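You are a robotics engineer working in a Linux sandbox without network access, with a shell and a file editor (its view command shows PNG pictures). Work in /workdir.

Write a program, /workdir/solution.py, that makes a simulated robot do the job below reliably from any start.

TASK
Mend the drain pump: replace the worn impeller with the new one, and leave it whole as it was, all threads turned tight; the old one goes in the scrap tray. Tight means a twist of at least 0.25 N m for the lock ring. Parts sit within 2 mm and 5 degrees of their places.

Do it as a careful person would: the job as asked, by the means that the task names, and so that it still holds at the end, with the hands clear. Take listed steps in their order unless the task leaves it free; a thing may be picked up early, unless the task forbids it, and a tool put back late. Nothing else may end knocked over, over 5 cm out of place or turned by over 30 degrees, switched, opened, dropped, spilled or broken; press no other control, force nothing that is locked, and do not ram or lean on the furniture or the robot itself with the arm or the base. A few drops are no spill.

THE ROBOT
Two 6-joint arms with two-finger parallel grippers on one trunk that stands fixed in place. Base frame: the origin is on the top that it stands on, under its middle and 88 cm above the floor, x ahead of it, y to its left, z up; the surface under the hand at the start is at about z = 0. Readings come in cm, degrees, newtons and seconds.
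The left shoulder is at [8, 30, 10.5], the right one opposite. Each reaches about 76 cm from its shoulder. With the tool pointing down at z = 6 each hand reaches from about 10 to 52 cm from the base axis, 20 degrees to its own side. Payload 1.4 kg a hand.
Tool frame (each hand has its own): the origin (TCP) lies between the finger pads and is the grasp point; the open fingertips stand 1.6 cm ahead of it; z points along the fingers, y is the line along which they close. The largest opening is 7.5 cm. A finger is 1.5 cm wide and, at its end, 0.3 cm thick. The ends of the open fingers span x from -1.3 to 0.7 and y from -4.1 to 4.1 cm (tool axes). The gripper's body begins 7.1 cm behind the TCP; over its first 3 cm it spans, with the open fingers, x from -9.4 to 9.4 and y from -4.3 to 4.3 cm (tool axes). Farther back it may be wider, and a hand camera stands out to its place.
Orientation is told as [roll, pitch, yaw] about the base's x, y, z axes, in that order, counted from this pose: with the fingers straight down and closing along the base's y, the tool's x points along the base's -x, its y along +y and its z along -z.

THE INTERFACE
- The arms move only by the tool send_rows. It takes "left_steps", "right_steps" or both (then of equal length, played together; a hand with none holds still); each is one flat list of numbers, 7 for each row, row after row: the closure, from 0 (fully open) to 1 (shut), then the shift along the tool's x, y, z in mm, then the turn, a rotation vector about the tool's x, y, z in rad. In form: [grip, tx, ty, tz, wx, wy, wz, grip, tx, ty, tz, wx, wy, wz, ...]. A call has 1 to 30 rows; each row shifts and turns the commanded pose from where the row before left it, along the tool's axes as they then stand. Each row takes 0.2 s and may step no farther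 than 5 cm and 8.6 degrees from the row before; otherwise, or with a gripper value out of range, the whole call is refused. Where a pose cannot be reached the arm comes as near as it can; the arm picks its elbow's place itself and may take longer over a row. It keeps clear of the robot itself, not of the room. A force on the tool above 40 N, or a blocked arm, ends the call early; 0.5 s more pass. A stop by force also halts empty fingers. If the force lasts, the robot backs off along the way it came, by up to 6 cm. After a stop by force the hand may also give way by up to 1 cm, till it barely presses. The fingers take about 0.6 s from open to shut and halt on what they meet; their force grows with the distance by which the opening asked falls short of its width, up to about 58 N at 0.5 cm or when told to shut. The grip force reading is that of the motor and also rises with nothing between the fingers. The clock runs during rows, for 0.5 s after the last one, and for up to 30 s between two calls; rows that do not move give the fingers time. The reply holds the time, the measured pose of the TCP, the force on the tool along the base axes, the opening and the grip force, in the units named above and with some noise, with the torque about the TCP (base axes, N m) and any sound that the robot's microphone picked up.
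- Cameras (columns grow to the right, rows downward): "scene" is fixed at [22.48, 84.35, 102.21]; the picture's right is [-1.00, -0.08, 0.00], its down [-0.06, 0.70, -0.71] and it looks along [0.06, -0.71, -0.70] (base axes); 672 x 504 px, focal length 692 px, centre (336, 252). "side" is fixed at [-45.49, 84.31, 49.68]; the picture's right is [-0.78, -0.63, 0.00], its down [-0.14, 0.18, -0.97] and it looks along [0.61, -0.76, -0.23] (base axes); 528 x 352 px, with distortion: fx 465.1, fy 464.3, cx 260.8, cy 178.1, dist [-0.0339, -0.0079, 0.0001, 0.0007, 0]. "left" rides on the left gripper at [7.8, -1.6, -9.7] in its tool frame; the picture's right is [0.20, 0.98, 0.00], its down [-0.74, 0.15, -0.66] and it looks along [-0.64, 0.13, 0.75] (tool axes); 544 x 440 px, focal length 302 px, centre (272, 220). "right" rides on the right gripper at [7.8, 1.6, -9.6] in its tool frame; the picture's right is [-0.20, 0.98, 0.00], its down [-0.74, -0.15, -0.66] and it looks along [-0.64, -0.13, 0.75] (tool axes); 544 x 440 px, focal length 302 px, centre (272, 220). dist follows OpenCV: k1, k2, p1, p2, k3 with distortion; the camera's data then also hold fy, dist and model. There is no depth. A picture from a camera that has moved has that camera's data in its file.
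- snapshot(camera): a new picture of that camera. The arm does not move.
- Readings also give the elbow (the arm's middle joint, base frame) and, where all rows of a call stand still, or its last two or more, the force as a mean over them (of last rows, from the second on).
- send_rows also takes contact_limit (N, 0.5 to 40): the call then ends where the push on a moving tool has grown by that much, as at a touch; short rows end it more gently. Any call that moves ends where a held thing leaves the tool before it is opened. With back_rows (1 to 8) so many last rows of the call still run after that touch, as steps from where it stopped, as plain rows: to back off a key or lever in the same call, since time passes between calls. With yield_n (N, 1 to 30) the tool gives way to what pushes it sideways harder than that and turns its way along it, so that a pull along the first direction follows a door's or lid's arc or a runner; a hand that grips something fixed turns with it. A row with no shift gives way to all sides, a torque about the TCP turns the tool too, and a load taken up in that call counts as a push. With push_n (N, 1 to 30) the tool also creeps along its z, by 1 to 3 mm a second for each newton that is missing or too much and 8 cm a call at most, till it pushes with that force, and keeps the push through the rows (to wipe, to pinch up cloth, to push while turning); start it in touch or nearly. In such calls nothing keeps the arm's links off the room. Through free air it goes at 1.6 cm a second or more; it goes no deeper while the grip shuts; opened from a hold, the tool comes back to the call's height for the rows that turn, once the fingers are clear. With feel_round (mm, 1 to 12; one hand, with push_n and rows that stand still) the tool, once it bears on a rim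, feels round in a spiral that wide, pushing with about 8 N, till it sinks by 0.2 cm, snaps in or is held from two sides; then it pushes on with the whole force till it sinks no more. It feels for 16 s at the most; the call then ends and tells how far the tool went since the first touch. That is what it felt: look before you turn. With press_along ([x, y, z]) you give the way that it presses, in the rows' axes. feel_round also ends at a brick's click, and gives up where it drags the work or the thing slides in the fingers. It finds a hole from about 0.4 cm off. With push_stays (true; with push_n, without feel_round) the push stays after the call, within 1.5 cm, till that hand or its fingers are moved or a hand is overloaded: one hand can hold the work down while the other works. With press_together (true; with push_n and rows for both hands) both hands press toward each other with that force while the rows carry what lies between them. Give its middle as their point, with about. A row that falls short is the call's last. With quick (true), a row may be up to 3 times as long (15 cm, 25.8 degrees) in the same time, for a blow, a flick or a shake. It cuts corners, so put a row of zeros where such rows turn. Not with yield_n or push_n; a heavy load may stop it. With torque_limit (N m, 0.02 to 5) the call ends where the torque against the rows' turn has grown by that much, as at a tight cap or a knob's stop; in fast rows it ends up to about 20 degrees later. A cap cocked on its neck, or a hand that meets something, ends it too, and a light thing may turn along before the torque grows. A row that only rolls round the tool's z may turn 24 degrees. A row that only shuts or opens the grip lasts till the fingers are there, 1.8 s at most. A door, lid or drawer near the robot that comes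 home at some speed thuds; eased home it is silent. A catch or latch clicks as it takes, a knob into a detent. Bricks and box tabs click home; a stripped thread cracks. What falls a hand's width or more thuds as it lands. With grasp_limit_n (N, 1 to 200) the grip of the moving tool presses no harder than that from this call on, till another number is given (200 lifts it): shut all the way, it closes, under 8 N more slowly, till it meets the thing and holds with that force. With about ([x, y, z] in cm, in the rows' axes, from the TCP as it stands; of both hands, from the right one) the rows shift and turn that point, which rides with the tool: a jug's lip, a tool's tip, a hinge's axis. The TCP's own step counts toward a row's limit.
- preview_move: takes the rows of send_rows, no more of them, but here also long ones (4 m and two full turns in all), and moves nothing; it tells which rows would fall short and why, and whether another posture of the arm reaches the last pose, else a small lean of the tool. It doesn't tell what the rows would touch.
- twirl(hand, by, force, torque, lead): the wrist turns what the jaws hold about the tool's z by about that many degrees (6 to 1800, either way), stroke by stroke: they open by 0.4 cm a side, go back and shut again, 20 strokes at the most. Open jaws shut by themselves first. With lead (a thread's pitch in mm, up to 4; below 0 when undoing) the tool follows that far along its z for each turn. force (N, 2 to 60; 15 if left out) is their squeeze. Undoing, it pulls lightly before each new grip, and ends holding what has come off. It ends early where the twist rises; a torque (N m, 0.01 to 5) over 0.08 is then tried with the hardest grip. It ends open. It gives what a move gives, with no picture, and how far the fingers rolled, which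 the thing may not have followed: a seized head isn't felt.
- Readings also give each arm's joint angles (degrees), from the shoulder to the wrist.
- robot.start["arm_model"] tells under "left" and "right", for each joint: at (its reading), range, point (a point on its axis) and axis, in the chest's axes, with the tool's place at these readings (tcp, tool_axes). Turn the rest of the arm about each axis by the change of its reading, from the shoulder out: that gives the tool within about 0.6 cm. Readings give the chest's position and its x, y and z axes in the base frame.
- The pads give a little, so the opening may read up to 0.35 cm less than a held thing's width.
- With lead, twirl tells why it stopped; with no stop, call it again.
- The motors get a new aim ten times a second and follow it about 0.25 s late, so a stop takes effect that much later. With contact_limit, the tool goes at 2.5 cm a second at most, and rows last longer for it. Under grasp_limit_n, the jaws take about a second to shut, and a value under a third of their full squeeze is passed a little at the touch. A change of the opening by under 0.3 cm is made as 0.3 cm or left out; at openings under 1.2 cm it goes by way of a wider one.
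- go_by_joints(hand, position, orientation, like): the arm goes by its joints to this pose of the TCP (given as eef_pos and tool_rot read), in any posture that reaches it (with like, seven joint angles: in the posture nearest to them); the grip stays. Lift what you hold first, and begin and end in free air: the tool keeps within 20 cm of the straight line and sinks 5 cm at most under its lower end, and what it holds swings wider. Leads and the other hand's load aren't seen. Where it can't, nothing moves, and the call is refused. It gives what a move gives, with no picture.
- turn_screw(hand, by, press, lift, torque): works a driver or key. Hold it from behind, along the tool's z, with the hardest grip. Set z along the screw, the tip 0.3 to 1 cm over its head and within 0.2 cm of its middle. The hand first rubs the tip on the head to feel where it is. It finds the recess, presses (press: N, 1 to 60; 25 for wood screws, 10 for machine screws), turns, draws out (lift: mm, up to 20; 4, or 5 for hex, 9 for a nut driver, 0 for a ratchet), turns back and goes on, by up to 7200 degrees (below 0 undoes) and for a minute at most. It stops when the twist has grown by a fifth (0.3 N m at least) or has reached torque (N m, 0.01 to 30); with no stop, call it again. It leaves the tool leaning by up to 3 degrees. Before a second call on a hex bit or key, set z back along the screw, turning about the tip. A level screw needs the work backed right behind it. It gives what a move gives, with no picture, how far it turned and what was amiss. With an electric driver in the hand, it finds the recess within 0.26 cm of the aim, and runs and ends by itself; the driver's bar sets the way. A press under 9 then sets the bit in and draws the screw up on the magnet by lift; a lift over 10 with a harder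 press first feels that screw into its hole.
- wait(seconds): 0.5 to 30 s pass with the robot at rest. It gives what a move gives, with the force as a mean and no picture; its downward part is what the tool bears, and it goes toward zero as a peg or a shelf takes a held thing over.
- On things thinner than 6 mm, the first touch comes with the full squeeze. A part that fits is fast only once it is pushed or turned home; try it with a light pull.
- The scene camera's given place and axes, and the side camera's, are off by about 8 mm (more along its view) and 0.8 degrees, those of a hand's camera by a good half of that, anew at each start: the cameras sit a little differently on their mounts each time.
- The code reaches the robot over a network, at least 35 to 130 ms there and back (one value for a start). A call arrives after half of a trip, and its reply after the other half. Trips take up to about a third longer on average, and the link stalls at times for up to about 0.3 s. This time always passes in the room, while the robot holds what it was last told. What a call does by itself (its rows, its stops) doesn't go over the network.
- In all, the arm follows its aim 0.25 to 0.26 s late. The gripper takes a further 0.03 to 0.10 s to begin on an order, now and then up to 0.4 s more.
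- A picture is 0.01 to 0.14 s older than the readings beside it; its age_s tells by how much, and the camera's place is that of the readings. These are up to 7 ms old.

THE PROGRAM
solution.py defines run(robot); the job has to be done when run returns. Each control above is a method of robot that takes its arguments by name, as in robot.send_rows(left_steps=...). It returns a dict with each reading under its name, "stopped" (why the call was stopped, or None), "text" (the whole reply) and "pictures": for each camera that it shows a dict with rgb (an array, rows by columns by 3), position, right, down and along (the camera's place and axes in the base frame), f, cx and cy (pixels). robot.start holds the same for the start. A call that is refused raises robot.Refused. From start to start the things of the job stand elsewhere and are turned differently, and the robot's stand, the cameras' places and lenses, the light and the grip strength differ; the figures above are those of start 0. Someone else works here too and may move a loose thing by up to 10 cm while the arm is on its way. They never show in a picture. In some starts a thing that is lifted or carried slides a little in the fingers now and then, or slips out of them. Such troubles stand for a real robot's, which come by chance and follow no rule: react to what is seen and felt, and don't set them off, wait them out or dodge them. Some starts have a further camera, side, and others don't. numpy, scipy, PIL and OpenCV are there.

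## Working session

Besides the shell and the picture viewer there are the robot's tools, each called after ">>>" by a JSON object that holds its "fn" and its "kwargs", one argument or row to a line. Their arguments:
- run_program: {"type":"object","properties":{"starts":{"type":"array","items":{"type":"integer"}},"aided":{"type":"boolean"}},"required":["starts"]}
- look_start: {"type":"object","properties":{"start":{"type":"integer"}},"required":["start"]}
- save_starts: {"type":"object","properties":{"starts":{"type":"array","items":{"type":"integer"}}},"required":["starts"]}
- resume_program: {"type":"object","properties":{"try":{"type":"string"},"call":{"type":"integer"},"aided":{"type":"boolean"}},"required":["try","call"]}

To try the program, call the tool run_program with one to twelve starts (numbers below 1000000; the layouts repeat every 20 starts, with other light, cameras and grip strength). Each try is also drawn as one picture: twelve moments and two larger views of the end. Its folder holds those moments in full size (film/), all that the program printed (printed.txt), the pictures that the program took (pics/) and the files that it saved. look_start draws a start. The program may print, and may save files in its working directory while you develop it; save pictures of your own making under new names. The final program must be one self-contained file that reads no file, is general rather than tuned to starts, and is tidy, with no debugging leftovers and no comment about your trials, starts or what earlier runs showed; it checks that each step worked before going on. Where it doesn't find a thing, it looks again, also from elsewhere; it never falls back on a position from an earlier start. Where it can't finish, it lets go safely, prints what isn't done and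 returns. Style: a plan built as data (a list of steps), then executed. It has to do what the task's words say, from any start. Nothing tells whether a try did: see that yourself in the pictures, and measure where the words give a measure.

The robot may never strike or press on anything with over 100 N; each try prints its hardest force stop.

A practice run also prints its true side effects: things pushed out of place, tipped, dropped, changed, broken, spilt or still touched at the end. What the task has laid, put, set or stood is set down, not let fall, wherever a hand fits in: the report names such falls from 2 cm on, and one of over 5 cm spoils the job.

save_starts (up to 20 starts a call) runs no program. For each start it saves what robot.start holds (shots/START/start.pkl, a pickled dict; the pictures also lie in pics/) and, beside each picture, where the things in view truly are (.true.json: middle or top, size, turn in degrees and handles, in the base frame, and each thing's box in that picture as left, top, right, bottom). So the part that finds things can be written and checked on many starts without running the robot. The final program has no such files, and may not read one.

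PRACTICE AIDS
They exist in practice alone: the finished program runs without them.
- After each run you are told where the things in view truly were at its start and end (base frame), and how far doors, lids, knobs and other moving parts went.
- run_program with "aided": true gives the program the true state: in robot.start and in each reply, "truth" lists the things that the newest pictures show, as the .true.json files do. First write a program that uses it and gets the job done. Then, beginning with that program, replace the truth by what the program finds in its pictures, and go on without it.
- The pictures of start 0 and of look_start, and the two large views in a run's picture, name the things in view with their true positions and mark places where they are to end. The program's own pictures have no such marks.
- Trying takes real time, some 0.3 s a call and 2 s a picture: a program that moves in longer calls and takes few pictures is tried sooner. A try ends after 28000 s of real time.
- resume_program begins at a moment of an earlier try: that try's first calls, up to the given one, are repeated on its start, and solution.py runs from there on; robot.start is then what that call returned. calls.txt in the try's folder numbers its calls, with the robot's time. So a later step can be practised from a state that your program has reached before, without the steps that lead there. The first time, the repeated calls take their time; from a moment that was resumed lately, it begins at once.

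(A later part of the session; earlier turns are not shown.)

```bash
cd /workdir && sed -n 1,520p core.py
```

```text
"""Mend the drain pump: open it, scrap the worn impeller, fit the new one and close it tight.

The hand cameras do the measuring. Outline models of the fingers, the pump and its parts are
fitted to their pictures: the fingers tell where a camera sits, the pump where a hand truly is.
Lengths are in cm and angles in degrees; a pose is a 4 x 4 matrix.
"""
import itertools
import math
from collections import namedtuple
from contextlib import suppress
from dataclasses import dataclass
from functools import lru_cache

import cv2
import numpy as np
from numpy.linalg import inv, norm
from scipy.spatial.transform import Rotation


class Trouble(Exception):
    """A step that could not be done."""


# ---------------------------------------------------------------- geometry

def pose(rotation=np.eye(3), position=(0, 0, 0)):
    matrix = np.eye(4)
    matrix[:3, :3], matrix[:3, 3] = rotation, position
    return matrix


def shift(x=0.0, y=0.0, z=0.0):
    return pose(position=(x, y, z))


def turn(x=0.0, y=0.0, z=0.0):
    return pose(cv2.Rodrigues(np.radians(np.array([x, y, z], float)))[0])


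def turn_vector(matrix):
    return np.degrees(Rotation.from_matrix(matrix[:3, :3]).as_rotvec())


def carry(matrix, points):
    return np.asarray(points) @ matrix[:3, :3].T + matrix[:3, 3]


def lifted(matrix, height):
    return shift(z=height) @ matrix


def standing(position, heading=0.0):
    return shift(*position) @ turn(z=heading)


def slant(matrix):
    """The angle between a pose's z axis and the vertical."""
    return math.degrees(math.acos(np.clip(matrix[2, 2], -1, 1)))


def bearing(matrix):
    """The heading of a pose's x axis."""
    return math.degrees(math.atan2(matrix[1, 0], matrix[0, 0]))


def between(start, goal, share):
    spin = turn_vector(inv(start) @ goal) * share
    return pose((start @ turn(*spin))[:3, :3], start[:3, 3] + share * (goal[:3, 3] - start[:3, 3]))


def steps_between(start, goal, length, angle):
    return max(1, math.ceil(max(norm(goal[:3, 3] - start[:3, 3]) / length,
                                norm(turn_vector(inv(start) @ goal)) / angle)))


def ramp(value, low, high):
    return np.clip((value - low) / (high - low), 0, 1)


def grid(*axes):
    return np.stack(np.meshgrid(*axes, indexing="ij"), -1).reshape(-1, len(axes))


DOWN = turn(y=180)


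# ---------------------------------------------------------------- models

Piece = namedtuple("Piece", "points stuff measured", defaults=(True,))


@dataclass(eq=False)
class Part:
    """A part of the pump. Its frame has the origin in the middle of its foot and z up."""

    name: str
    pieces: list
    radius: float
    height: float
    seat: float  # height of its foot in the whole pump
    entry: float  # height of its foot where, coming down, it first meets the pump
    pinch: float  # height above its foot at which the fingers take it
    width: float  # its width there
    opening: float  # how far the fingers open for it


def lathe(*profile):
    """Points on a solid of revolution, from (radius, height) pairs."""
    angle = np.radians(np.arange(0, 360, 7.5))
    return np.vstack([np.c_[r * np.cos(angle), r * np.sin(angle), np.full(len(angle), z)] for r, z in profile])


def slab(half_x, half_y, corner, *profile):
    """Points on a box with round corners, from (inset, height) pairs."""
    angle = np.radians(np.arange(7.5, 360, 15))
    across = np.c_[np.cos(angle), np.sin(angle)]
    middles = np.sign(across) * [half_x - corner, half_y - corner]
    return np.vstack([np.c_[middles + (corner - inset) * across, np.full(len(angle), z)] for inset, z in profile])


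def spout(radius, start, end):
    return carry(shift(z=8.87) @ turn(x=90), lathe((radius, start), (radius, end)))


def placed(pieces, matrix, measured=True):
    return [Piece(carry(matrix, p.points), p.stuff, p.measured and measured) for p in pieces]


def fingers(gap):
    """The fingers and the gripper's body in the tool frame."""
    sections = [(1.6, -0.6, 0.58, 0.61, 0.01, 0.01, 0.29),
                (-1.0, -2.81, 1.05, 0.6, 0.05, 0.11, 0.73),
                (-5.5, -5.5, 0.5, 0.63, 0.25, 0.36, 2.59)]
    pieces = []
    for side in (-1, 1):
        cuts = [np.array([[far, gap / 2 + far_y, z], [near, gap / 2 + near_y, z],
                          [back, gap / 2 + thick, z], [0.6 * far, gap / 2 + thick, z]]) * [1, side, 1]
                for z, far, near, back, far_y, near_y, thick in sections]
        pieces += [Piece(np.vstack(pair), "dark") for pair in zip(cuts, cuts[1:])]
    return pieces + [Piece(grid((-4, 1.2), (-7, 7), (-5, -8)), "dark", False)]


def impeller(name, stuff):
    pieces = [Piece(lathe((1.7, 0), (1.7, 0.25)), stuff),
              Piece(lathe((0.6, 0.25), (0.6, 2.4)), stuff),
              Piece(lathe((0.6, 2.4), (0.6, 3.35), (0.48, 3.5)), stuff)]
    return Part(name, pieces, radius=1.7, height=3.5, seat=8.5, entry=10.9, pinch=2.7, width=1.2, opening=2.3)


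WORN = impeller("worn impeller", "brown")
NEW = impeller("new impeller", "white")
TRAP = Part("coin trap",
            [Piece(lathe((1.85, 0), (1.85, 0.6)), "blue", False),
             Piece(lathe((2.36, 0.6), (2.36, 0.9)), "blue"),
             Piece(lathe((1.16, 0.9), (1.16, 2.45), (1.0, 2.6)), "blue")],
            radius=2.35, height=2.6, seat=10.3, entry=10.9, pinch=2.05, width=2.3, opening=4.2)
COVER = Part("inlet cover",
             [Piece(lathe((2.4, 0), (2.4, 0.3)), "white"),
              Piece(lathe((1.64, 0.3), (1.64, 3.3), (1.5, 3.6)), "white"),
              Piece(lathe((1.26, 3.6)), "bore")],
             radius=2.35, height=3.6, seat=11.2, entry=12.9, pinch=2.0, width=3.2, opening=5.0)
RING = Part("lock ring", [Piece(lathe((2.92, 0), (2.98, 2.0)), "yellow")],
            radius=2.95, height=2.0, seat=10.0, entry=14.8, pinch=1.2, width=5.85, opening=7.5)
PITCH, THREAD = 0.3, 0.6
SHADED_MOUTH = [Piece(grid((0.1, 2.2), (-2, 2), (3.3, 3.6)), "dark", False)]  # of the cover, in the hand's shadow
TUBE_ABOVE_RING = [Piece(lathe((1.64, 1.4), (1.64, 3.3), (1.5, 3.6)), "white"), COVER.pieces[2]]

RIM = 10.9
BOARD_TOP, BOARD_X, BOARD_Y = 0.9, (-12.5, 14.5), (-30.0, 30.0)
PUMP = [Piece(slab(5.5, 7.0, 0.25, (0.15, 0.95), (0, 1.1), (0, 2.2), (0.15, 2.4)), "plate"),
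        Piece(grid((-2, 2), (2.5, 5.7), (2.6, 6.2)), "coil", False),
        Piece(grid((-2.6, 2.6), (-3.1, 3.1), (2.1, 6.3)), "dark", False),
        Piece(spout(0.75, 2.0, 5.63), "dark"),
        Piece(spout(0.84, 4.94, 5.23), "dark"),
        Piece(lathe((2.45, 7.9), (2.45, 10.85)), "dark")]
PUMP_BOXES = [((-6.4, -7.9, 0), (6.4, 7.9, 2.4)), ((-2.7, -3.2, 0), (2.7, 6.7, 6.4)),
              ((-0.9, -5.7, 8), (0.9, 0, 9.7)), ((-2.6, -2.6, 0), (2.6, 2.6, 14.8))]
TRAY = [Piece(slab(4.25, 5.5, 0.9, (0.2, 0), (0, 0.3), (0, 2.2)), "red")]
TRAY_FLOOR = 0.4


def likeness(colour, stuff):
    """How much colours look like a material, from 0 to 1."""
    red, green, blue = np.moveaxis(colour, -1, 0)
    light = np.maximum(np.maximum(red, green), blue) + 0.02
    warm = (red - blue) / light
    if stuff == "dark":
        return ramp(light, 0.48, 0.3) * ramp(abs(red - blue), 0.17, 0.1)
    if stuff == "bore":
        return ramp(light, 0.7, 0.3)
    if stuff == "plate":
        return ramp(warm, 0.06, -0.15) * ramp(light, 0.1, 0.2)
    if stuff == "yellow":
        return ramp((green - blue) / light, 0.2, 0.6) * ramp(green / light, 0.6, 0.72)
    if stuff == "white":
        return ramp(abs(warm - 0.03), 0.3, 0.03) * ramp(light, 0.2, 0.36)
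    if stuff == "blue":
        return ramp(warm, -0.12, -0.35) * ramp((blue - green) / light, 0.1, 0.22) * ramp(light, 0.08, 0.16)
    if stuff == "red":
        return ramp((red - green) / light, 0.3, 0.55)
    return (ramp(warm, 0.12, 0.28) * ramp((red - green) / light, 0.45, 0.3)
            * ramp(light, 0.1, 0.2) * ramp(light, 0.72, 0.5))


# ---------------------------------------------------------------- seeing

Fit = namedtuple("Fit", "pose support share")


class View:
    """One picture, with the means to find and fit outline models in it (all in the camera's frame)."""

    def __init__(self, picture):
        self.rgb = np.asarray(picture["rgb"], np.float32) / 255
        self.size = np.array(self.rgb.shape[1::-1])
        self.focal, self.centre = picture["f"], np.array([picture["cx"], picture["cy"]]) - 0.5
        axes = np.array([picture["right"], picture["down"], picture["along"]]).T
        self.camera = pose(Rotation.from_matrix(axes).as_matrix(), picture["position"])
        self.maps = {}

    def pixels(self, points):
        return self.centre + self.focal * points[..., :2] / np.maximum(points[..., 2:], 0.5)

    def paint(self, pieces):
        """Which piece shows at each pixel (later ones lie in front), and each piece's hull."""
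        shown, hulls = np.full(self.rgb.shape[:2], -1, np.int16), []
        for number, piece in enumerate(pieces):
            pixels = np.clip(self.pixels(piece.points), -2000, 2000)
            hull = cv2.convexHull(pixels.astype(np.float32), returnPoints=False)[:, 0]
            cv2.fillConvexPoly(shown, np.round(pixels[hull] * 16).astype(np.int32), number, shift=4)
            hulls.append(hull)
        return shown, hulls

    def outline(self, pieces):
        """Points along the visible outlines, their outward normals in the picture, and their materials."""
        shown, hulls = self.paint(pieces)
        stuffs = np.array([piece.stuff for piece in pieces] + [""])
        found = [(np.zeros((0, 3)), np.zeros((0, 2)), stuffs[:0])]
        for number, (piece, hull) in enumerate(zip(pieces, hulls)):
            if not piece.measured or piece.points[:, 2].min() < 1.0:
                continue
            first, second = piece.points[hull], piece.points[np.roll(hull, -1)]
            edge = self.pixels(second) - self.pixels(first)
            length = norm(edge, axis=1) + 1e-9
            run = np.r_[0, np.cumsum(length)]
            stations = np.arange(0, run[-1], 3.0)
            index = np.searchsorted(run, stations, "right") - 1
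            points = first[index] + ((stations - run[index]) / length[index])[:, None] * (second - first)[index]
            normals = edge[index, ::-1] * [1, -1] / length[index, None]
            pixels = self.pixels(points)
            keep = np.flatnonzero(((pixels > 5) & (pixels < self.size - 6)).all(1))
            inner, outer = (shown[tuple(np.round(pixels[keep] + d * normals[keep]).astype(int).T[::-1])]
                            for d in (-2, 3))
            keep = keep[(inner == number) & (outer < number) & (stuffs[outer] != piece.stuff)]
            if piece.stuff == "bore":  # its far edge is lost in the hand's shadow
                keep = keep[normals[keep, 1] < 0]
            found.append((points[keep], normals[keep], np.full(len(keep), piece.stuff)))
        return [np.concatenate(column) for column in zip(*found)]

    def edges(self, pixels, normals, stuffs, reach):
        """How far along each normal its material truly ends, and how clear that edge is."""
        offsets = np.arange(-reach - 4, reach + 4.01, 0.5)
        along = (pixels[:, None] + offsets[:, None] * normals[:, None]).astype(np.float32)
        sideways = (normals[:, None, ::-1] * [1, -1]).astype(np.float32)
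        colours = sum(cv2.remap(self.rgb, along + d * sideways, None, cv2.INTER_LINEAR,
                                borderMode=cv2.BORDER_REPLICATE) for d in (-1, 0, 1)) / 3
        total = np.zeros(colours.shape[:2])
        for stuff in set(stuffs):
            total[stuffs == stuff] = np.cumsum(likeness(colours[stuffs == stuff], stuff), 1)
        contrast = (2 * total[:, 7:-9] - total[:, 1:-15] - total[:, 13:-3]) / 6
        best, row = np.argmax(contrast - 0.3 * (offsets[8:-8] / reach) ** 2, 1), np.arange(len(pixels))
        near = colours[row[:, None], best[:, None] + np.arange(2, 15)]
        slope = np.einsum("nkc,nc->nk", near[:, :-2] - near[:, 2:], near[:, :3].mean(1) - near[:, -3:].mean(1))
        slope = np.maximum(slope - 0.4 * slope.max(1, keepdims=True), 0) + 1e-9
        fine = slope @ np.arange(-2.5, 2.6, 0.5) / slope.sum(1)
        return offsets[8:-8][best] + fine, ramp(contrast[row, best], 0.12, 0.35)

    def fit(self, pieces, guess, spread, pivot=0.0, behind=(), before=(), reach=10):
        """The pose near `guess` that lays the pieces' outlines on the picture's edges.

        `spread` is the guess's uncertainty along and about its own axes, at height `pivot`.
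        """
        prior, change, current = np.asarray(spread, float) ** -2, np.zeros(6), guess
        for window in np.round(np.geomspace(reach, 2.5, 6) * 2) / 2:
            points, normals, stuffs = self.outline([*behind, *placed(pieces, current), *before])
            if len(points) < 8:
                return Fit(guess, 0, 0.0)
            misses, trust = self.edges(self.pixels(points), normals, stuffs, window)
            slopes = self.focal / points[:, 2:] * np.c_[normals, -(normals * points[:, :2]).sum(1) / points[:, 2]]
            arms = points - carry(current, [0, 0, pivot])
            rates = np.c_[slopes @ guess[:3, :3], np.radians(np.cross(arms, slopes)) @ guess[:3, :3]]
            step = np.zeros(6)
            for scale in np.geomspace(window / 2, max(window / 6, 0.6), 5):
                weight = trust / (1 + ((misses - rates @ step) / scale) ** 2) ** 2 / 1.5
                step = np.linalg.solve(rates.T @ (weight[:, None] * rates) + np.diag(prior),
                                       rates.T @ (weight * misses) - prior * change)
            change += step
            current = guess @ shift(*change[:3] + [0, 0, pivot]) @ turn(*change[3:]) @ shift(z=-pivot)
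        support = float(trust[abs(misses - rates @ step) < 1.2].sum())
        return Fit(current, support, support / len(points))

    def scan(self, pieces, guess, offsets, before=()):
        """The best of the poses `guess` moved by `offsets`, by the contrast across the outline, with its score."""
        points, normals, stuffs = self.outline(placed(pieces, guess))
        if len(points) < 15:
            return guess, 0.0
        hidden, score = self.paint(before)[0] >= 0, np.zeros(len(offsets))
        for stuff in set(stuffs):
            if stuff not in self.maps:
                self.maps[stuff] = cv2.GaussianBlur(likeness(self.rgb, stuff), (0, 0), 1.5)
            image = np.where(hidden, np.float32("nan"), self.maps[stuff])
            pixels = self.pixels(points[stuffs == stuff] + offsets[:, None])
            inner, outer = (cv2.remap(image, (pixels + d * normals[stuffs == stuff]).astype(np.float32), None,
                                      cv2.INTER_NEAREST, borderValue=math.nan) for d in (-3, 4))
            score += np.nansum(inner - outer, 1)
        best = np.argmax(score)
        return shift(*offsets[best]) @ guess, score[best] / max(len(points), 40)

    def search(self, pieces, frame, guesses, spread, span=2.5, pivot=0.0, behind=(), before=(), tries=3):
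        """Fits, best first, from the likeliest places within `span` of the guesses, which are given in `frame`."""
        offsets = grid(*[np.linspace(-span, span, 19)] * 2) @ frame[:3, :2].T
        scans = sorted((self.scan(pieces, frame @ guess, offsets, before) for guess in guesses), key=lambda s: -s[1])
        fits = [self.fit(pieces, start, spread, pivot, behind, before, reach=12) for start, _ in scans[:tries]]
        return sorted(fits, key=lambda fit: -fit.support * fit.share)


# ---------------------------------------------------------------- moving

JOINTS = [0, 1, 3, 4, 5, 6]
GIVE = np.array([0.41, 0.41, 0.41, 3.3, 3.3, 3.3])  # degrees by which a joint yields, per N and cm of lever per degree
FULL_GAP = 7.5


class Linkage:
    """An arm's kinematics."""

    def __init__(self, start, side):
        model, chest = start["arm_model"][side], np.array(start["chest position"])
        self.home = np.array(model["at"], float)[JOINTS]
        self.low, self.high = np.array(model["range"], float)[JOINTS].T
        self.low[1], self.high[2] = -34.0, 145.5  # folded further, the arm would meet itself
        self.low[2] = 15.0  # stretched further, it is hard to steer
        self.points, axes = np.array(model["point"])[JOINTS] + chest, np.array(model["axis"])[JOINTS]
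        self.axes = axes / norm(axes, axis=1, keepdims=True)
        self.tool = pose(Rotation.from_matrix(np.array(model["tool_axes"]).T).as_matrix(), model["tcp"] + chest)

    def chain(self, angles):
        """The tool's pose, and its rates of shift and turn for each joint."""
        frame, axes, points = np.eye(4), [], []
        for axis, point, angle in zip(self.axes, self.points, angles - self.home):
            axes.append(frame[:3, :3] @ axis)
            points.append(carry(frame, point))
            rotation = turn(*axis * angle)[:3, :3]
            frame = frame @ pose(rotation, point - rotation @ point)
        frame = frame @ self.tool
        return frame, np.c_[np.radians(np.cross(axes, frame[:3, 3] - points)), axes].T

    def solve(self, goal, angles):
        """Joint angles for a pose, or None."""
        for _ in range(30):
            frame, rates = self.chain(angles)
            miss = np.r_[goal[:3, 3] - frame[:3, 3], turn_vector(goal @ inv(frame))]
            if abs(miss).max() < 1e-3:
                return angles
            step = np.linalg.solve(rates.T @ rates + 1e-6 * np.eye(6), rates.T @ miss)
            angles = angles + step * min(1, 20 / abs(step).max())
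        return None


class Friction:
    """How far the joints trail their aims: for each an offset and a dead band, learnt by a Kalman filter."""

    def __init__(self):
        self.state = np.c_[np.zeros(6), [0.3, 1.05, 0.95, 0.85, 0.6, 0.7]]
        self.doubt = np.tile(np.diag([0.0, 0.2 ** 2]), (6, 1, 1))
        self.restart()

    def restart(self):
        self.state[:, 0] = [0.0, -0.15, 0.0, -0.15, 0.0, 0.0]
        self.doubt = self.doubt * np.diag([0, 1]) + np.diag([0.4 ** 2, 0])

    def lag(self, way):
        return self.state[:, 0] + way * self.state[:, 1]

    def learn(self, way, lag, moved):
        self.doubt = self.doubt + np.diag([0.04 ** 2, 0.015 ** 2])
        terms = np.c_[np.ones(6), way]
        shared = np.einsum("jab,jb->ja", self.doubt, terms)
        gain = shared * (moved / ((shared * terms).sum(1) + 0.22 ** 2))[:, None]
        self.state += gain * np.clip(lag - self.lag(way), -0.8, 0.8)[:, None]
        self.doubt -= gain[:, :, None] * shared[:, None, :]


class Arm:
    """An arm that moves to true poses, allowing for its joints' friction and its readings' errors."""

    def __init__(self, robot, side):
        self.robot, self.side, self.links = robot, side, Linkage(robot.start, side)
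        self.bias, self.offset, self.angles = np.zeros(6), np.zeros(3), self.links.home
        self.opening, self.squeeze, self.calibrated, self.friction = FULL_GAP, 20, False, Friction()
        self.command = self.take(robot.start)
        self.mount = inv(View(robot.start["pictures"][side]).camera) @ self.command
        self.base = self.links.points[0, :2]
        self.inward = 1 if side == "right" else -1
        self.held = self.grasp = None
        self.resting = True

    def take(self, reply):
        """Notes a reply's readings and returns the pose as read."""
        rotation = Rotation.from_euler("xyz", reply[self.side + "_tool_rot"], degrees=True).as_matrix()
        read = pose(rotation, reply[self.side + "_eef_pos"]) @ DOWN
        self.angles = self.links.solve(read, self.angles)
        self.gap, self.force = reply[self.side + "_finger_gap"], np.array(reply[self.side + "_ft_force"])
        self.torque, self.text = np.array(reply[self.side + "_torque"]), reply.get("text", "")
        return read

    @property
    def tool(self):
        return shift(*self.offset) @ self.links.chain(self.angles + self.bias)[0]

    @property
    def eye(self):
        """The world as the hand's camera has it."""
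        return self.mount @ inv(self.tool)

    @property
    def load(self):
        return self.tool @ self.grasp

    def correct(self, true):
        """Takes on a measured tool pose as errors of the wrist's joints and a shift."""
        for _ in range(3):
            frame, rates = self.links.chain(self.angles + self.bias)
            self.bias[3:] += np.linalg.solve(rates[3:, 3:], turn_vector(true @ inv(frame)))
        self.offset += true[:3, 3] - self.tool[:3, 3]

    def heading(self, position):
        x, y = position[:2] - self.base
        return math.degrees(math.atan2(y, x))

    def angles_for(self, goal, near):
        angles = self.links.solve(shift(*-self.offset) @ goal, near + self.bias)
        return None if angles is None else angles - self.bias

    def reaches(self, *goals, margin=3.0):
        solutions = [self.angles_for(goal, self.links.home) for goal in goals]
        return all(angles is not None and np.all((angles > self.links.low + margin)
                                                 & (angles < self.links.high - margin)) for angles in solutions)

    def aloft(self, tool, height):
        """The pose raised to a height, leaning back as little as the arm needs to get there."""
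        raised = lifted(tool, max(0.0, height - tool[2, 3]))
        frame = standing(raised[:3, 3], self.heading(raised[:3, 3]))
        for lean in np.arange(0, 45, 2.5):
            leaning = frame @ turn(y=-lean) @ inv(frame) @ raised
            if self.reaches(leaning, margin=1.0):
                return leaning
        return raised

    def lookout(self, heading, tilt, reach=22.0):
        """A pose above the table, `heading` round from straight ahead toward the robot's middle."""
        return standing((*self.base, 16 + 0.25 * tilt), self.inward * heading) @ shift(reach) @ turn(y=-tilt) @ DOWN

    def send(self, rows, **options):
        """Plays rows and tells whether they were stopped."""
        closure = float(np.clip(1 - self.opening / FULL_GAP, 0, 1))
        for first in range(0, len(rows), 30):
            steps = [float(value) for row in rows[first:first + 30] for value in (closure, *row)]
            reply = self.robot.send_rows(**{self.side + "_steps": steps}, grasp_limit_n=self.squeeze, **options)
            read, stopped = self.take(reply), reply["stopped"] or "out of reach" in reply["text"]
            if stopped:
                self.command = read
                self.friction.restart()
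            if self.held and ("left the tool" in self.text or self.gap < self.held.width - 0.6):
                part, self.held = self.held, None
                raise Trouble(f"the {part.name} slipped from the fingers")
            if stopped:
                return True
        return False

    def row_to(self, goal):
        """The row that takes the commanded pose to `goal`. The robot leaves out minute steps, so these wait."""
        change = inv(self.command) @ goal
        move, spin = np.round(10 * change[:3, 3], 1), np.round(np.radians(turn_vector(change)), 3)
        move *= abs(move) > 0.25
        self.command = self.command @ shift(*move / 10) @ turn(*np.degrees(spin))
        return np.r_[move, spin]

    def follow(self, path, rest=2, touching=False, **options):
        """Moves through joint angles, leading each joint by its dead band, which moves in free air refine."""
        rows, lead, first, last = [], np.zeros(6), self.angles, self.angles
        for angles in path:
            lead, last = np.clip(lead + (angles - last) / 0.12, -1, 1), angles
            aim = np.clip(angles + self.friction.lag(lead), self.links.low, self.links.high)
            start, goal = self.command, self.links.chain(aim)[0]
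            count = steps_between(start, goal, 4.5, 8.0)
            for step in range(count):
                rows.append(self.row_to(between(start, goal, (step + 1) / count)))
        stopped = self.send(rows + [np.zeros(6)] * rest, **options)
        if rest and not touching and not stopped:
            moved = (abs(self.angles - first) > 0.2) & (abs(lead) == 1)
            self.friction.learn(lead, self.links.solve(self.command, aim) - self.angles, moved)
        return stopped

    def go(self, *goals, pace=2.5, spin=5.0, **options):
        """Moves the tool along straight lines through the poses."""
        if not self.reaches(goals[-1], margin=-1.5):
            raise Trouble(f"a pose is out of the {self.side} arm's reach")
        path, here = [self.angles], self.tool
        for goal in goals:
            count = steps_between(here, goal, pace, spin)
            for share in np.arange(1, count + 1) / count:
                if goal is goals[-1]:
                    share = (share + math.sin(share * math.pi / 2)) / 2
                path.append(self.angles_for(between(here, goal, share), path[-1]))
                if path[-1] is None:
                    raise Trouble(f"the {self.side} arm cannot reach a pose on its way")
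            here = goal
        return self.follow(path[1:], **options)
```

```bash
cd /workdir && sed -n 520,860p core.py
```

```text
    def bring(self, *places, **options):
        """Moves the held part through the poses."""
        return self.go(*[place @ inv(self.grasp) for place in places], **options)

    def bear_down(self, angles, force):
        """Pushes straight down, aiming each joint as far beyond `angles` as the force will bend it back."""
        give = -self.links.chain(angles + self.bias)[1][2] * force * GIVE
        return self.follow([angles + give], rest=3, touching=True)

    def relax(self):
        """Stops pressing: aims at where the arm is."""
        self.follow([self.angles], rest=0)

    def grip(self, opening, squeeze=None):
        self.opening, self.squeeze = opening, squeeze or self.squeeze
        self.send([np.zeros(6)] * 3)

    def look(self):
        return View(self.robot.snapshot(camera=self.side)["pictures"][self.side])

    def blinkers(self, load=True):
        """What the gripper and its load hide from the camera."""
        held = placed(self.held.pieces, self.grasp) if self.held and load else []
        return placed(held + fingers(self.gap), self.mount, measured=False)

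    def calibrate(self, view):
        """Finds from the open fingers how the camera sits on the hand."""
        offsets = grid(*[np.linspace(-1.6, 1.6, 33)] * 2, np.linspace(-2.7, 2.7, 19))
        start, _ = view.scan(fingers(self.gap), self.mount, offsets)
        fit = view.fit(fingers(self.gap), start, [0.3, 0.3, 0.4, 0.25, 0.25, 0.25], pivot=1.0, reach=12)
        fit = view.fit(fingers(self.gap), fit.pose, [0.3, 0.3, 0.4, 0.1, 0.1, 0.1], pivot=1.0, reach=5)
        self.calibrated = fit.share > 0.5
        if self.calibrated:
            self.mount = fit.pose


# ---------------------------------------------------------------- the job

TRIES = 4
PINCH_DEPTH = 0.9
BENT_ELBOW = 45.0
FIRM_TWIST = 0.85  # N m as read; the joints' friction and the ring's rubbing on the cover take a part of it
RESTS = {"right": -20.0, "left": 35.0}  # how far to the left of the pump an idle hand waits
STROKE = (35.0, 145.0)  # headings of the hand, from the pump's x axis, between which the fingers miss the spout
STROKE_RISE = PITCH * (STROKE[1] - STROKE[0]) / 360


def holding(part, tilt):
    """The tool's pose in the frame of a part that it holds, leaning back by `tilt`."""
    return shift(z=part.pinch) @ turn(y=-tilt) @ DOWN @ shift(z=-PINCH_DEPTH)


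def centred(grasp):
    """A part's pose in the tool frame, once the closing fingers have drawn it to their middle and squared it up."""
    return shift(grasp[0, 3], 0, grasp[2, 3]) @ turn(y=math.degrees(math.atan2(grasp[0, 2], grasp[2, 2])))


@lru_cache(maxsize=None)
def hand_points(gap, swing):
    """Points on the fingers, gripper, camera and wrist motor in the tool frame, with the hand rolled by `swing`."""
    def box(low, high):
        return grid(*[np.linspace(a, b, 7) for a, b in zip(low, high)])

    share = np.linspace(0, 1, 4)[:, None, None]
    points = [(p.points[:4] + share * (p.points[4:] - p.points[:4])).reshape(-1, 3) for p in fingers(gap)[:4]]
    side = max(4.5, gap / 2 + 2.7)
    motor = carry(shift(-4.4) @ turn(z=swing), box((-11.1, -3.5, -21), (3.4, 3.5, -13)))
    return np.vstack([*points, box((-9.4, -side, -10), (0.8, side, -5.5)), box((7, -3, -12), (10.5, 3, -8.5)), motor])


class Job:
    """What is known of the scene, and the steps of the work. Each step can be taken up again where it failed."""

    def __init__(self, robot):
        self.right, self.left = Arm(robot, "right"), Arm(robot, "left")
        self.pump = self.tray = self.tight_height = None
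        self.stack = {part: part.seat for part in (WORN, TRAP, COVER, RING)}  # what is on the pump, and how high
        self.places = {}  # what stands about, and where

    # ---- keeping clear

    def other(self, arm):
        return self.left if arm is self.right else self.right

    def room(self, arm, points, but):
        """The least distance from the points to the other arm, the things about and the bounds of the board."""
        boxes = [(self.pump, low, high) for low, high in PUMP_BOXES]
        boxes += [(shift(*each.base), (-5.5, -5.5, 0), (5.5, 5.5, 25)) for each in (self.right, self.left)]
        boxes.append((self.pump @ shift(y=RESTS[self.other(arm).side]), (-40, -8, 12), (20, 8, 60)))
        if self.tray is not None and but is not WORN:
            boxes.append((self.tray, (-4.25, -5.5, 0), (4.25, 5.5, 2.2)))
        boxes += [(place, (-p.radius, -p.radius, 0), (p.radius, p.radius, p.height))
                  for p, place in self.places.items() if p is not but]
        x, y, z = carry(inv(self.pump), points).T
        distances = [(BOARD_X[1] + 2.5 + 0.45 * z - x).min(), (BOARD_Y[1] + 2 - abs(y)).min()]
        for frame, low, high in boxes:
            local = carry(inv(frame), points)
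            distances.append(norm(local - np.clip(local, low, high), axis=1).min())
        return min(distances)

    def travel(self, arm, goal):
        """Goes up, across and down to a pose, high enough for the hand and its load to pass over the pump."""
        arm.resting = True
        if not self.other(arm).resting:
            self.withdraw(self.other(arm))
        arm.resting = False
        top = max([RIM] + [height + part.height for part, height in self.stack.items()])
        height = top + 1.5 + (arm.grasp[2, 3] + 0.3 if arm.held else 1.8)
        if arm.go(arm.aloft(arm.tool, height), arm.aloft(goal, height), goal, rest=3):
            raise Trouble(f"the {arm.side} arm was stopped on its way")

    def withdraw(self, arm):
        aside = arm.inward * (self.pump[1, 3] + RESTS[arm.side] - arm.base[1])
        self.travel(arm, arm.lookout(np.clip(math.degrees(aside / 20), 0, 25), 15, reach=20))
        arm.resting = True

    def part_room(self, arm, part, position):
        return self.room(arm, position + lathe((part.radius, 0.5)), but=part)

    def hand_room(self, arm, part, place, hold):
        swing = round(bearing(place) - arm.heading(place[:3, 3]))
        return self.room(arm, carry(place @ hold, hand_points(part.opening, swing)), but=part)

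    def approaches(self, arm, part, position, hold, least):
        """The ways for a hand to get at a part with room to spare, as a rating and the part's pose, turned to suit."""
        for swing in range(-90, 91, 30):
            place = standing(position, arm.heading(position) + swing)
            room = self.hand_room(arm, part, place, hold)
            if room > least:
                yield min(room, 2.5) - abs(swing) / 100, place

    def parking_spot(self, arm, part):
        """A free place on the board, handy for the arm and well within its reach."""
        spots = grid(np.arange(BOARD_X[0] + 3.5, BOARD_X[1] - 3), np.arange(-24, 25), [BOARD_TOP])
        hold, rated = self.hold(arm, part), []
        for position in carry(self.pump, spots):
            free = self.part_room(arm, part, position)
            way = norm(position - self.pump[:3, 3]) + norm(position[:2] - arm.base)
            if free > 1.0:
                rated += [(min(rating, free) - way / 25, place)
                          for rating, place in self.approaches(arm, part, position, hold, least=0.8)]
        for _, place in sorted(rated, key=lambda entry: -entry[0]):
            if arm.reaches(place @ hold, margin=7.0):
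                return place
        raise Trouble(f"there is no room for the {part.name}")

    def best_grasp(self, part):
        """The arm, the part's pose and the hold with which a standing part is best picked up."""
        position, rated = self.places[part][:3, 3], []
        for (rank, arm), lean in itertools.product(enumerate(self.arms_for(part)), (0, 10, -10, -20)):
            hold = self.hold(arm, part, lean)
            rated += [(min(rating, 1.2) + rating / 100 - 0.6 * rank - abs(lean - 3) / 12, arm, place, hold)
                      for rating, place in self.approaches(arm, part, position, hold, least=0.0)]
        for _, arm, place, hold in sorted(rated, key=lambda entry: -entry[0]):
            if arm.reaches(place @ hold):
                return arm, place, hold
        raise Trouble(f"no hand gets at the {part.name}")

    def over_pump(self, arm, height):
        return standing((*self.pump[:2, 3], height), arm.heading(self.pump[:3, 3]))

    def hold(self, arm, part, lean=0.0):
        """How the hand takes a part: leaning back as far as it must to lift it over the pump, and `lean` more."""
        for tilt in np.arange(10.0, 46.0, 2.5):
            goal = self.over_pump(arm, part.entry + 2.2) @ holding(part, tilt)
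            if arm.reaches(goal) and arm.angles_for(goal, arm.links.home)[2] > BENT_ELBOW:
                return holding(part, tilt + lean)
        raise Trouble(f"the {arm.side} hand does not reach over the pump")

    # ---- looking

    def pump_pieces(self):
        if not self.stack:
            return PUMP
        part, height = list(self.stack.items())[-1]
        pieces = PUMP + placed(part.pieces, shift(z=height), measured=part in (TRAP, COVER) or height == RING.seat)
        return pieces + placed(TUBE_ABOVE_RING, shift(z=COVER.seat)) if part is RING else pieces

    def survey(self, arm, *lookout):
        """A picture of the table from one of the hand's lookouts."""
        arm.opening = 0.0 if arm.held else FULL_GAP
        self.travel(arm, arm.lookout(*lookout))
        view = arm.look()
        if not arm.calibrated:
            arm.calibrate(view)
        return view

    def sight_pump(self, arm, view=None):
        """Measures from the pump's outline where the hand truly is."""
        view, pieces, before = view or arm.look(), self.pump_pieces(), arm.blinkers()
        fit = Fit(None, 0, 0)
        if arm.bias.any():
            fit = view.fit(pieces, arm.eye @ self.pump, [0.4, 0.4, 0.4, 0.7, 0.7, 0.7], pivot=11, before=before)
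        if fit.share < 0.65:
            near = [self.pump @ shift(x, y) for x, y in grid((-5, 0, 5), (-5, 0, 5))]
            fit = max(fit, *view.search(pieces, arm.eye, near, [1, 1, 1.5, 3, 3, 3], pivot=11, before=before),
                      key=lambda f: f.support)
        if fit.share < 0.4 or fit.support < 50:
            raise Trouble("the pump is not where it was")
        arm.correct(self.pump @ inv(fit.pose) @ arm.mount)
        return view

    def sight_load(self, arm, view):
        """Measures how the held part sits between the fingers."""
        part, before = arm.held, arm.blinkers(load=False)
        if part is COVER:
            before += placed(SHADED_MOUTH, arm.mount @ arm.grasp)
        fit = view.fit(part.pieces, arm.mount @ arm.grasp, [0.2, 0.03, 0.2, 0.7, 1.5, 0.01], part.pinch, before=before)
        if fit.share < 0.55:
            slid = [arm.grasp @ shift(x, 0, z + part.pinch) @ turn(y=lean) @ shift(z=-part.pinch)
                    for x, z, lean in grid((-0.4, 0, 0.4), (-0.6, 0, 0.4), (-20, -10, 0, 10, 20))]
            fit = max(fit, *view.search(part.pieces, arm.mount, slid, [0.3, 0.03, 0.3, 0.7, 6, 0.01], span=0.05,
                                        pivot=part.pinch, before=before, tries=5), key=lambda f: f.support * f.share)
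        if fit.share > 0.45:
            arm.grasp = inv(arm.mount) @ fit.pose
        return fit

    def sight_seated(self, arm, part, view):
        """The pose of a part that is on the pump, or None."""
        pieces, before = part.pieces, arm.blinkers()
        if part in (WORN, NEW):  # only the stem shows well, and it looks larger against the dark housing
            pieces = placed(pieces[:2], np.eye(4), measured=False) + placed(pieces[2:], np.diag([1.11, 1.11, 1.025, 1]))
        if part is RING:
            before = placed(TUBE_ABOVE_RING, arm.eye @ lifted(self.pump, COVER.seat), measured=False) + before
        fits = [view.fit(pieces, arm.eye @ lifted(self.pump, height), [0.07, 0.07, 0.5, 2, 2, 0.01],
                         pivot=part.height / 2, before=before)
                for height in np.arange(part.seat, part.seat + 2.2, 0.5)]
        fit = max(fits, key=lambda f: f.support)
        return inv(arm.eye) @ fit.pose if fit.share > 0.4 else None

    def sight_loose(self, arm, part, view, guesses):
        """The pose of a part that stands near one of the guesses, or None."""
        fit = view.search(part.pieces, arm.eye, guesses, [1, 1, 0.4, 1.5, 1.5, 0.01], pivot=part.pinch,
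                          before=arm.blinkers())[0]
        place = inv(arm.eye) @ fit.pose
        return place if fit.share > 0.5 and fit.support > 14 and abs(place[2, 3] - guesses[0][2, 3]) < 2 else None

    def sight_tray(self, arm, view, spots):
        """Tells whether the tray stands near one of the spots, and notes where."""
        guesses = [spot @ turn(z=yaw) for spot in spots for yaw in (-60, -30, 0, 30, 60, 90)]
        fit = view.search(TRAY, arm.eye, guesses, [2, 2, 0.3, 0.7, 0.7, 15], before=arm.blinkers())[0]
        if fit.share < 0.55 or fit.support < 50:
            return False
        self.tray = inv(arm.eye) @ fit.pose
        return True

    def board_grid(self):
        spots = grid(np.arange(BOARD_X[0] + 1, BOARD_X[1] + 2, 5), np.arange(BOARD_Y[0], BOARD_Y[1] + 1, 5))
        return [self.pump @ shift(x, y, BOARD_TOP) for x, y in spots]

    def find_pump(self):
        arm = self.right
        top = placed(RING.pieces, shift(z=RING.seat)) + placed(TUBE_ABOVE_RING, shift(z=COVER.seat))
        spots = [shift(x, y) for x, y in grid(np.arange(17, 48, 5), np.arange(-30, 16, 5))]
        for heading in (48, 25, 65):
            view = self.survey(arm, heading, 22)
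            fit = view.search(top, arm.eye, spots, [2, 2, 1, 3, 3, 0.01], pivot=12, before=arm.blinkers())[0]
            x, y, _ = carry(inv(arm.eye) @ fit.pose, [0, 0, 12])
            turns = [standing((x, y, 0), yaw) for yaw in range(0, 360, 10)]
            fit = view.search(self.pump_pieces(), arm.eye, turns, [1.5, 1.5, 1.5, 4, 4, 6], span=1.5, pivot=8,
                              before=arm.blinkers(), tries=5)[0]
            if arm.calibrated and fit.share > 0.55 and fit.support > 120:
                seen = inv(arm.eye) @ fit.pose
                x, y, _ = carry(seen, [0, 0, 12])
                self.pump = standing((x, y, 0), bearing(seen))
                arm.correct(self.pump @ inv(fit.pose) @ arm.mount)
                return
        raise Trouble("the pump was not found")

    def aim_left_hand(self):
        """Lets the left hand, too, measure itself against the pump."""
        arm = self.left
        for aside in (0, -12, 12):
            view = self.survey(arm, aside - arm.heading(self.pump[:3, 3]), 25, norm(self.pump[:2, 3] - arm.base) - 11)
            if arm.calibrated:
                self.sight_pump(arm, view)
                return
        raise Trouble("the left camera does not show the fingers")

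    def find_tray(self):
        for heading in (15, 35, 55):
            view = self.survey(self.right, heading, 15)
            if self.sight_tray(self.right, view, self.board_grid()):
                return view
        raise Trouble("the scrap tray was not found")

    def scrap_share(self):
        """The share of the tray that has the worn impeller's colour."""
        view, arm = self.find_tray(), self.right
        shown = view.paint(placed(TRAY, arm.eye @ self.tray) + arm.blinkers())[0] == 0
        inside = cv2.erode(shown.astype(np.uint8), np.ones((9, 9))) > 0
        return (likeness(view.rgb[inside], "brown") > 0.5).sum() / max(inside.sum(), 1)

    def arms_for(self, part):
        return (self.left, self.right) if part is NEW else (self.right, self.left)

    def find(self, part):
        """Looks for a part that should stand about, from one lookout after another."""
        for arm in self.arms_for(part):
            for heading, tilt in ((35, 15), (60, 15), (15, 15), (30, 0), (65, 0)):
                place = self.sight_loose(arm, part, self.survey(arm, heading, tilt), self.board_grid())
                if place is not None:
                    self.places[part] = place
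                    return
        raise Trouble(f"the {part.name} was not found")

    # ---- handling

    def close_on(self, arm, part, hold, locate):
        """Brings the open fingers round a part, looking again at each stage, and takes it."""
        for above in (1.9, 0.6, 0.0, 0.0, 0.0, None):
            place = locate()
            miss = (inv(place @ hold) @ arm.tool)[:3, 3]
            if np.all(abs(miss) < [0.17, 0.12, 0.17]) or above is None:
                break
            arm.go(lifted(place @ hold, above), pace=1.0)
        if norm(miss) > 0.5:
            raise Trouble(f"the hand does not get to the {part.name}")
        arm.relax()
        arm.grip(0.0, squeeze=30)
        if abs(arm.gap - part.width) > 0.4:
            arm.grip(part.opening)
            raise Trouble(f"the fingers missed the {part.name}")
        self.stack.pop(part, None)
        self.places.pop(part, None)
        arm.held, arm.grasp = part, centred(inv(arm.tool) @ place)

    def let_go(self, arm, rise):
        part, arm.held = arm.held, None
        arm.relax()
        arm.grip(part.opening)
        arm.go(arm.aloft(arm.tool, arm.tool[2, 3] + rise), pace=1.5)

    def lift_off(self, arm, part):
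        """Takes the topmost part from the pump and holds it above it."""
        place, hold = self.over_pump(arm, self.stack[part]), self.hold(arm, part)
        arm.opening = part.opening
        self.travel(arm, lifted(place @ hold, part.entry + 2.0 - place[2, 3]))

        def locate():
```

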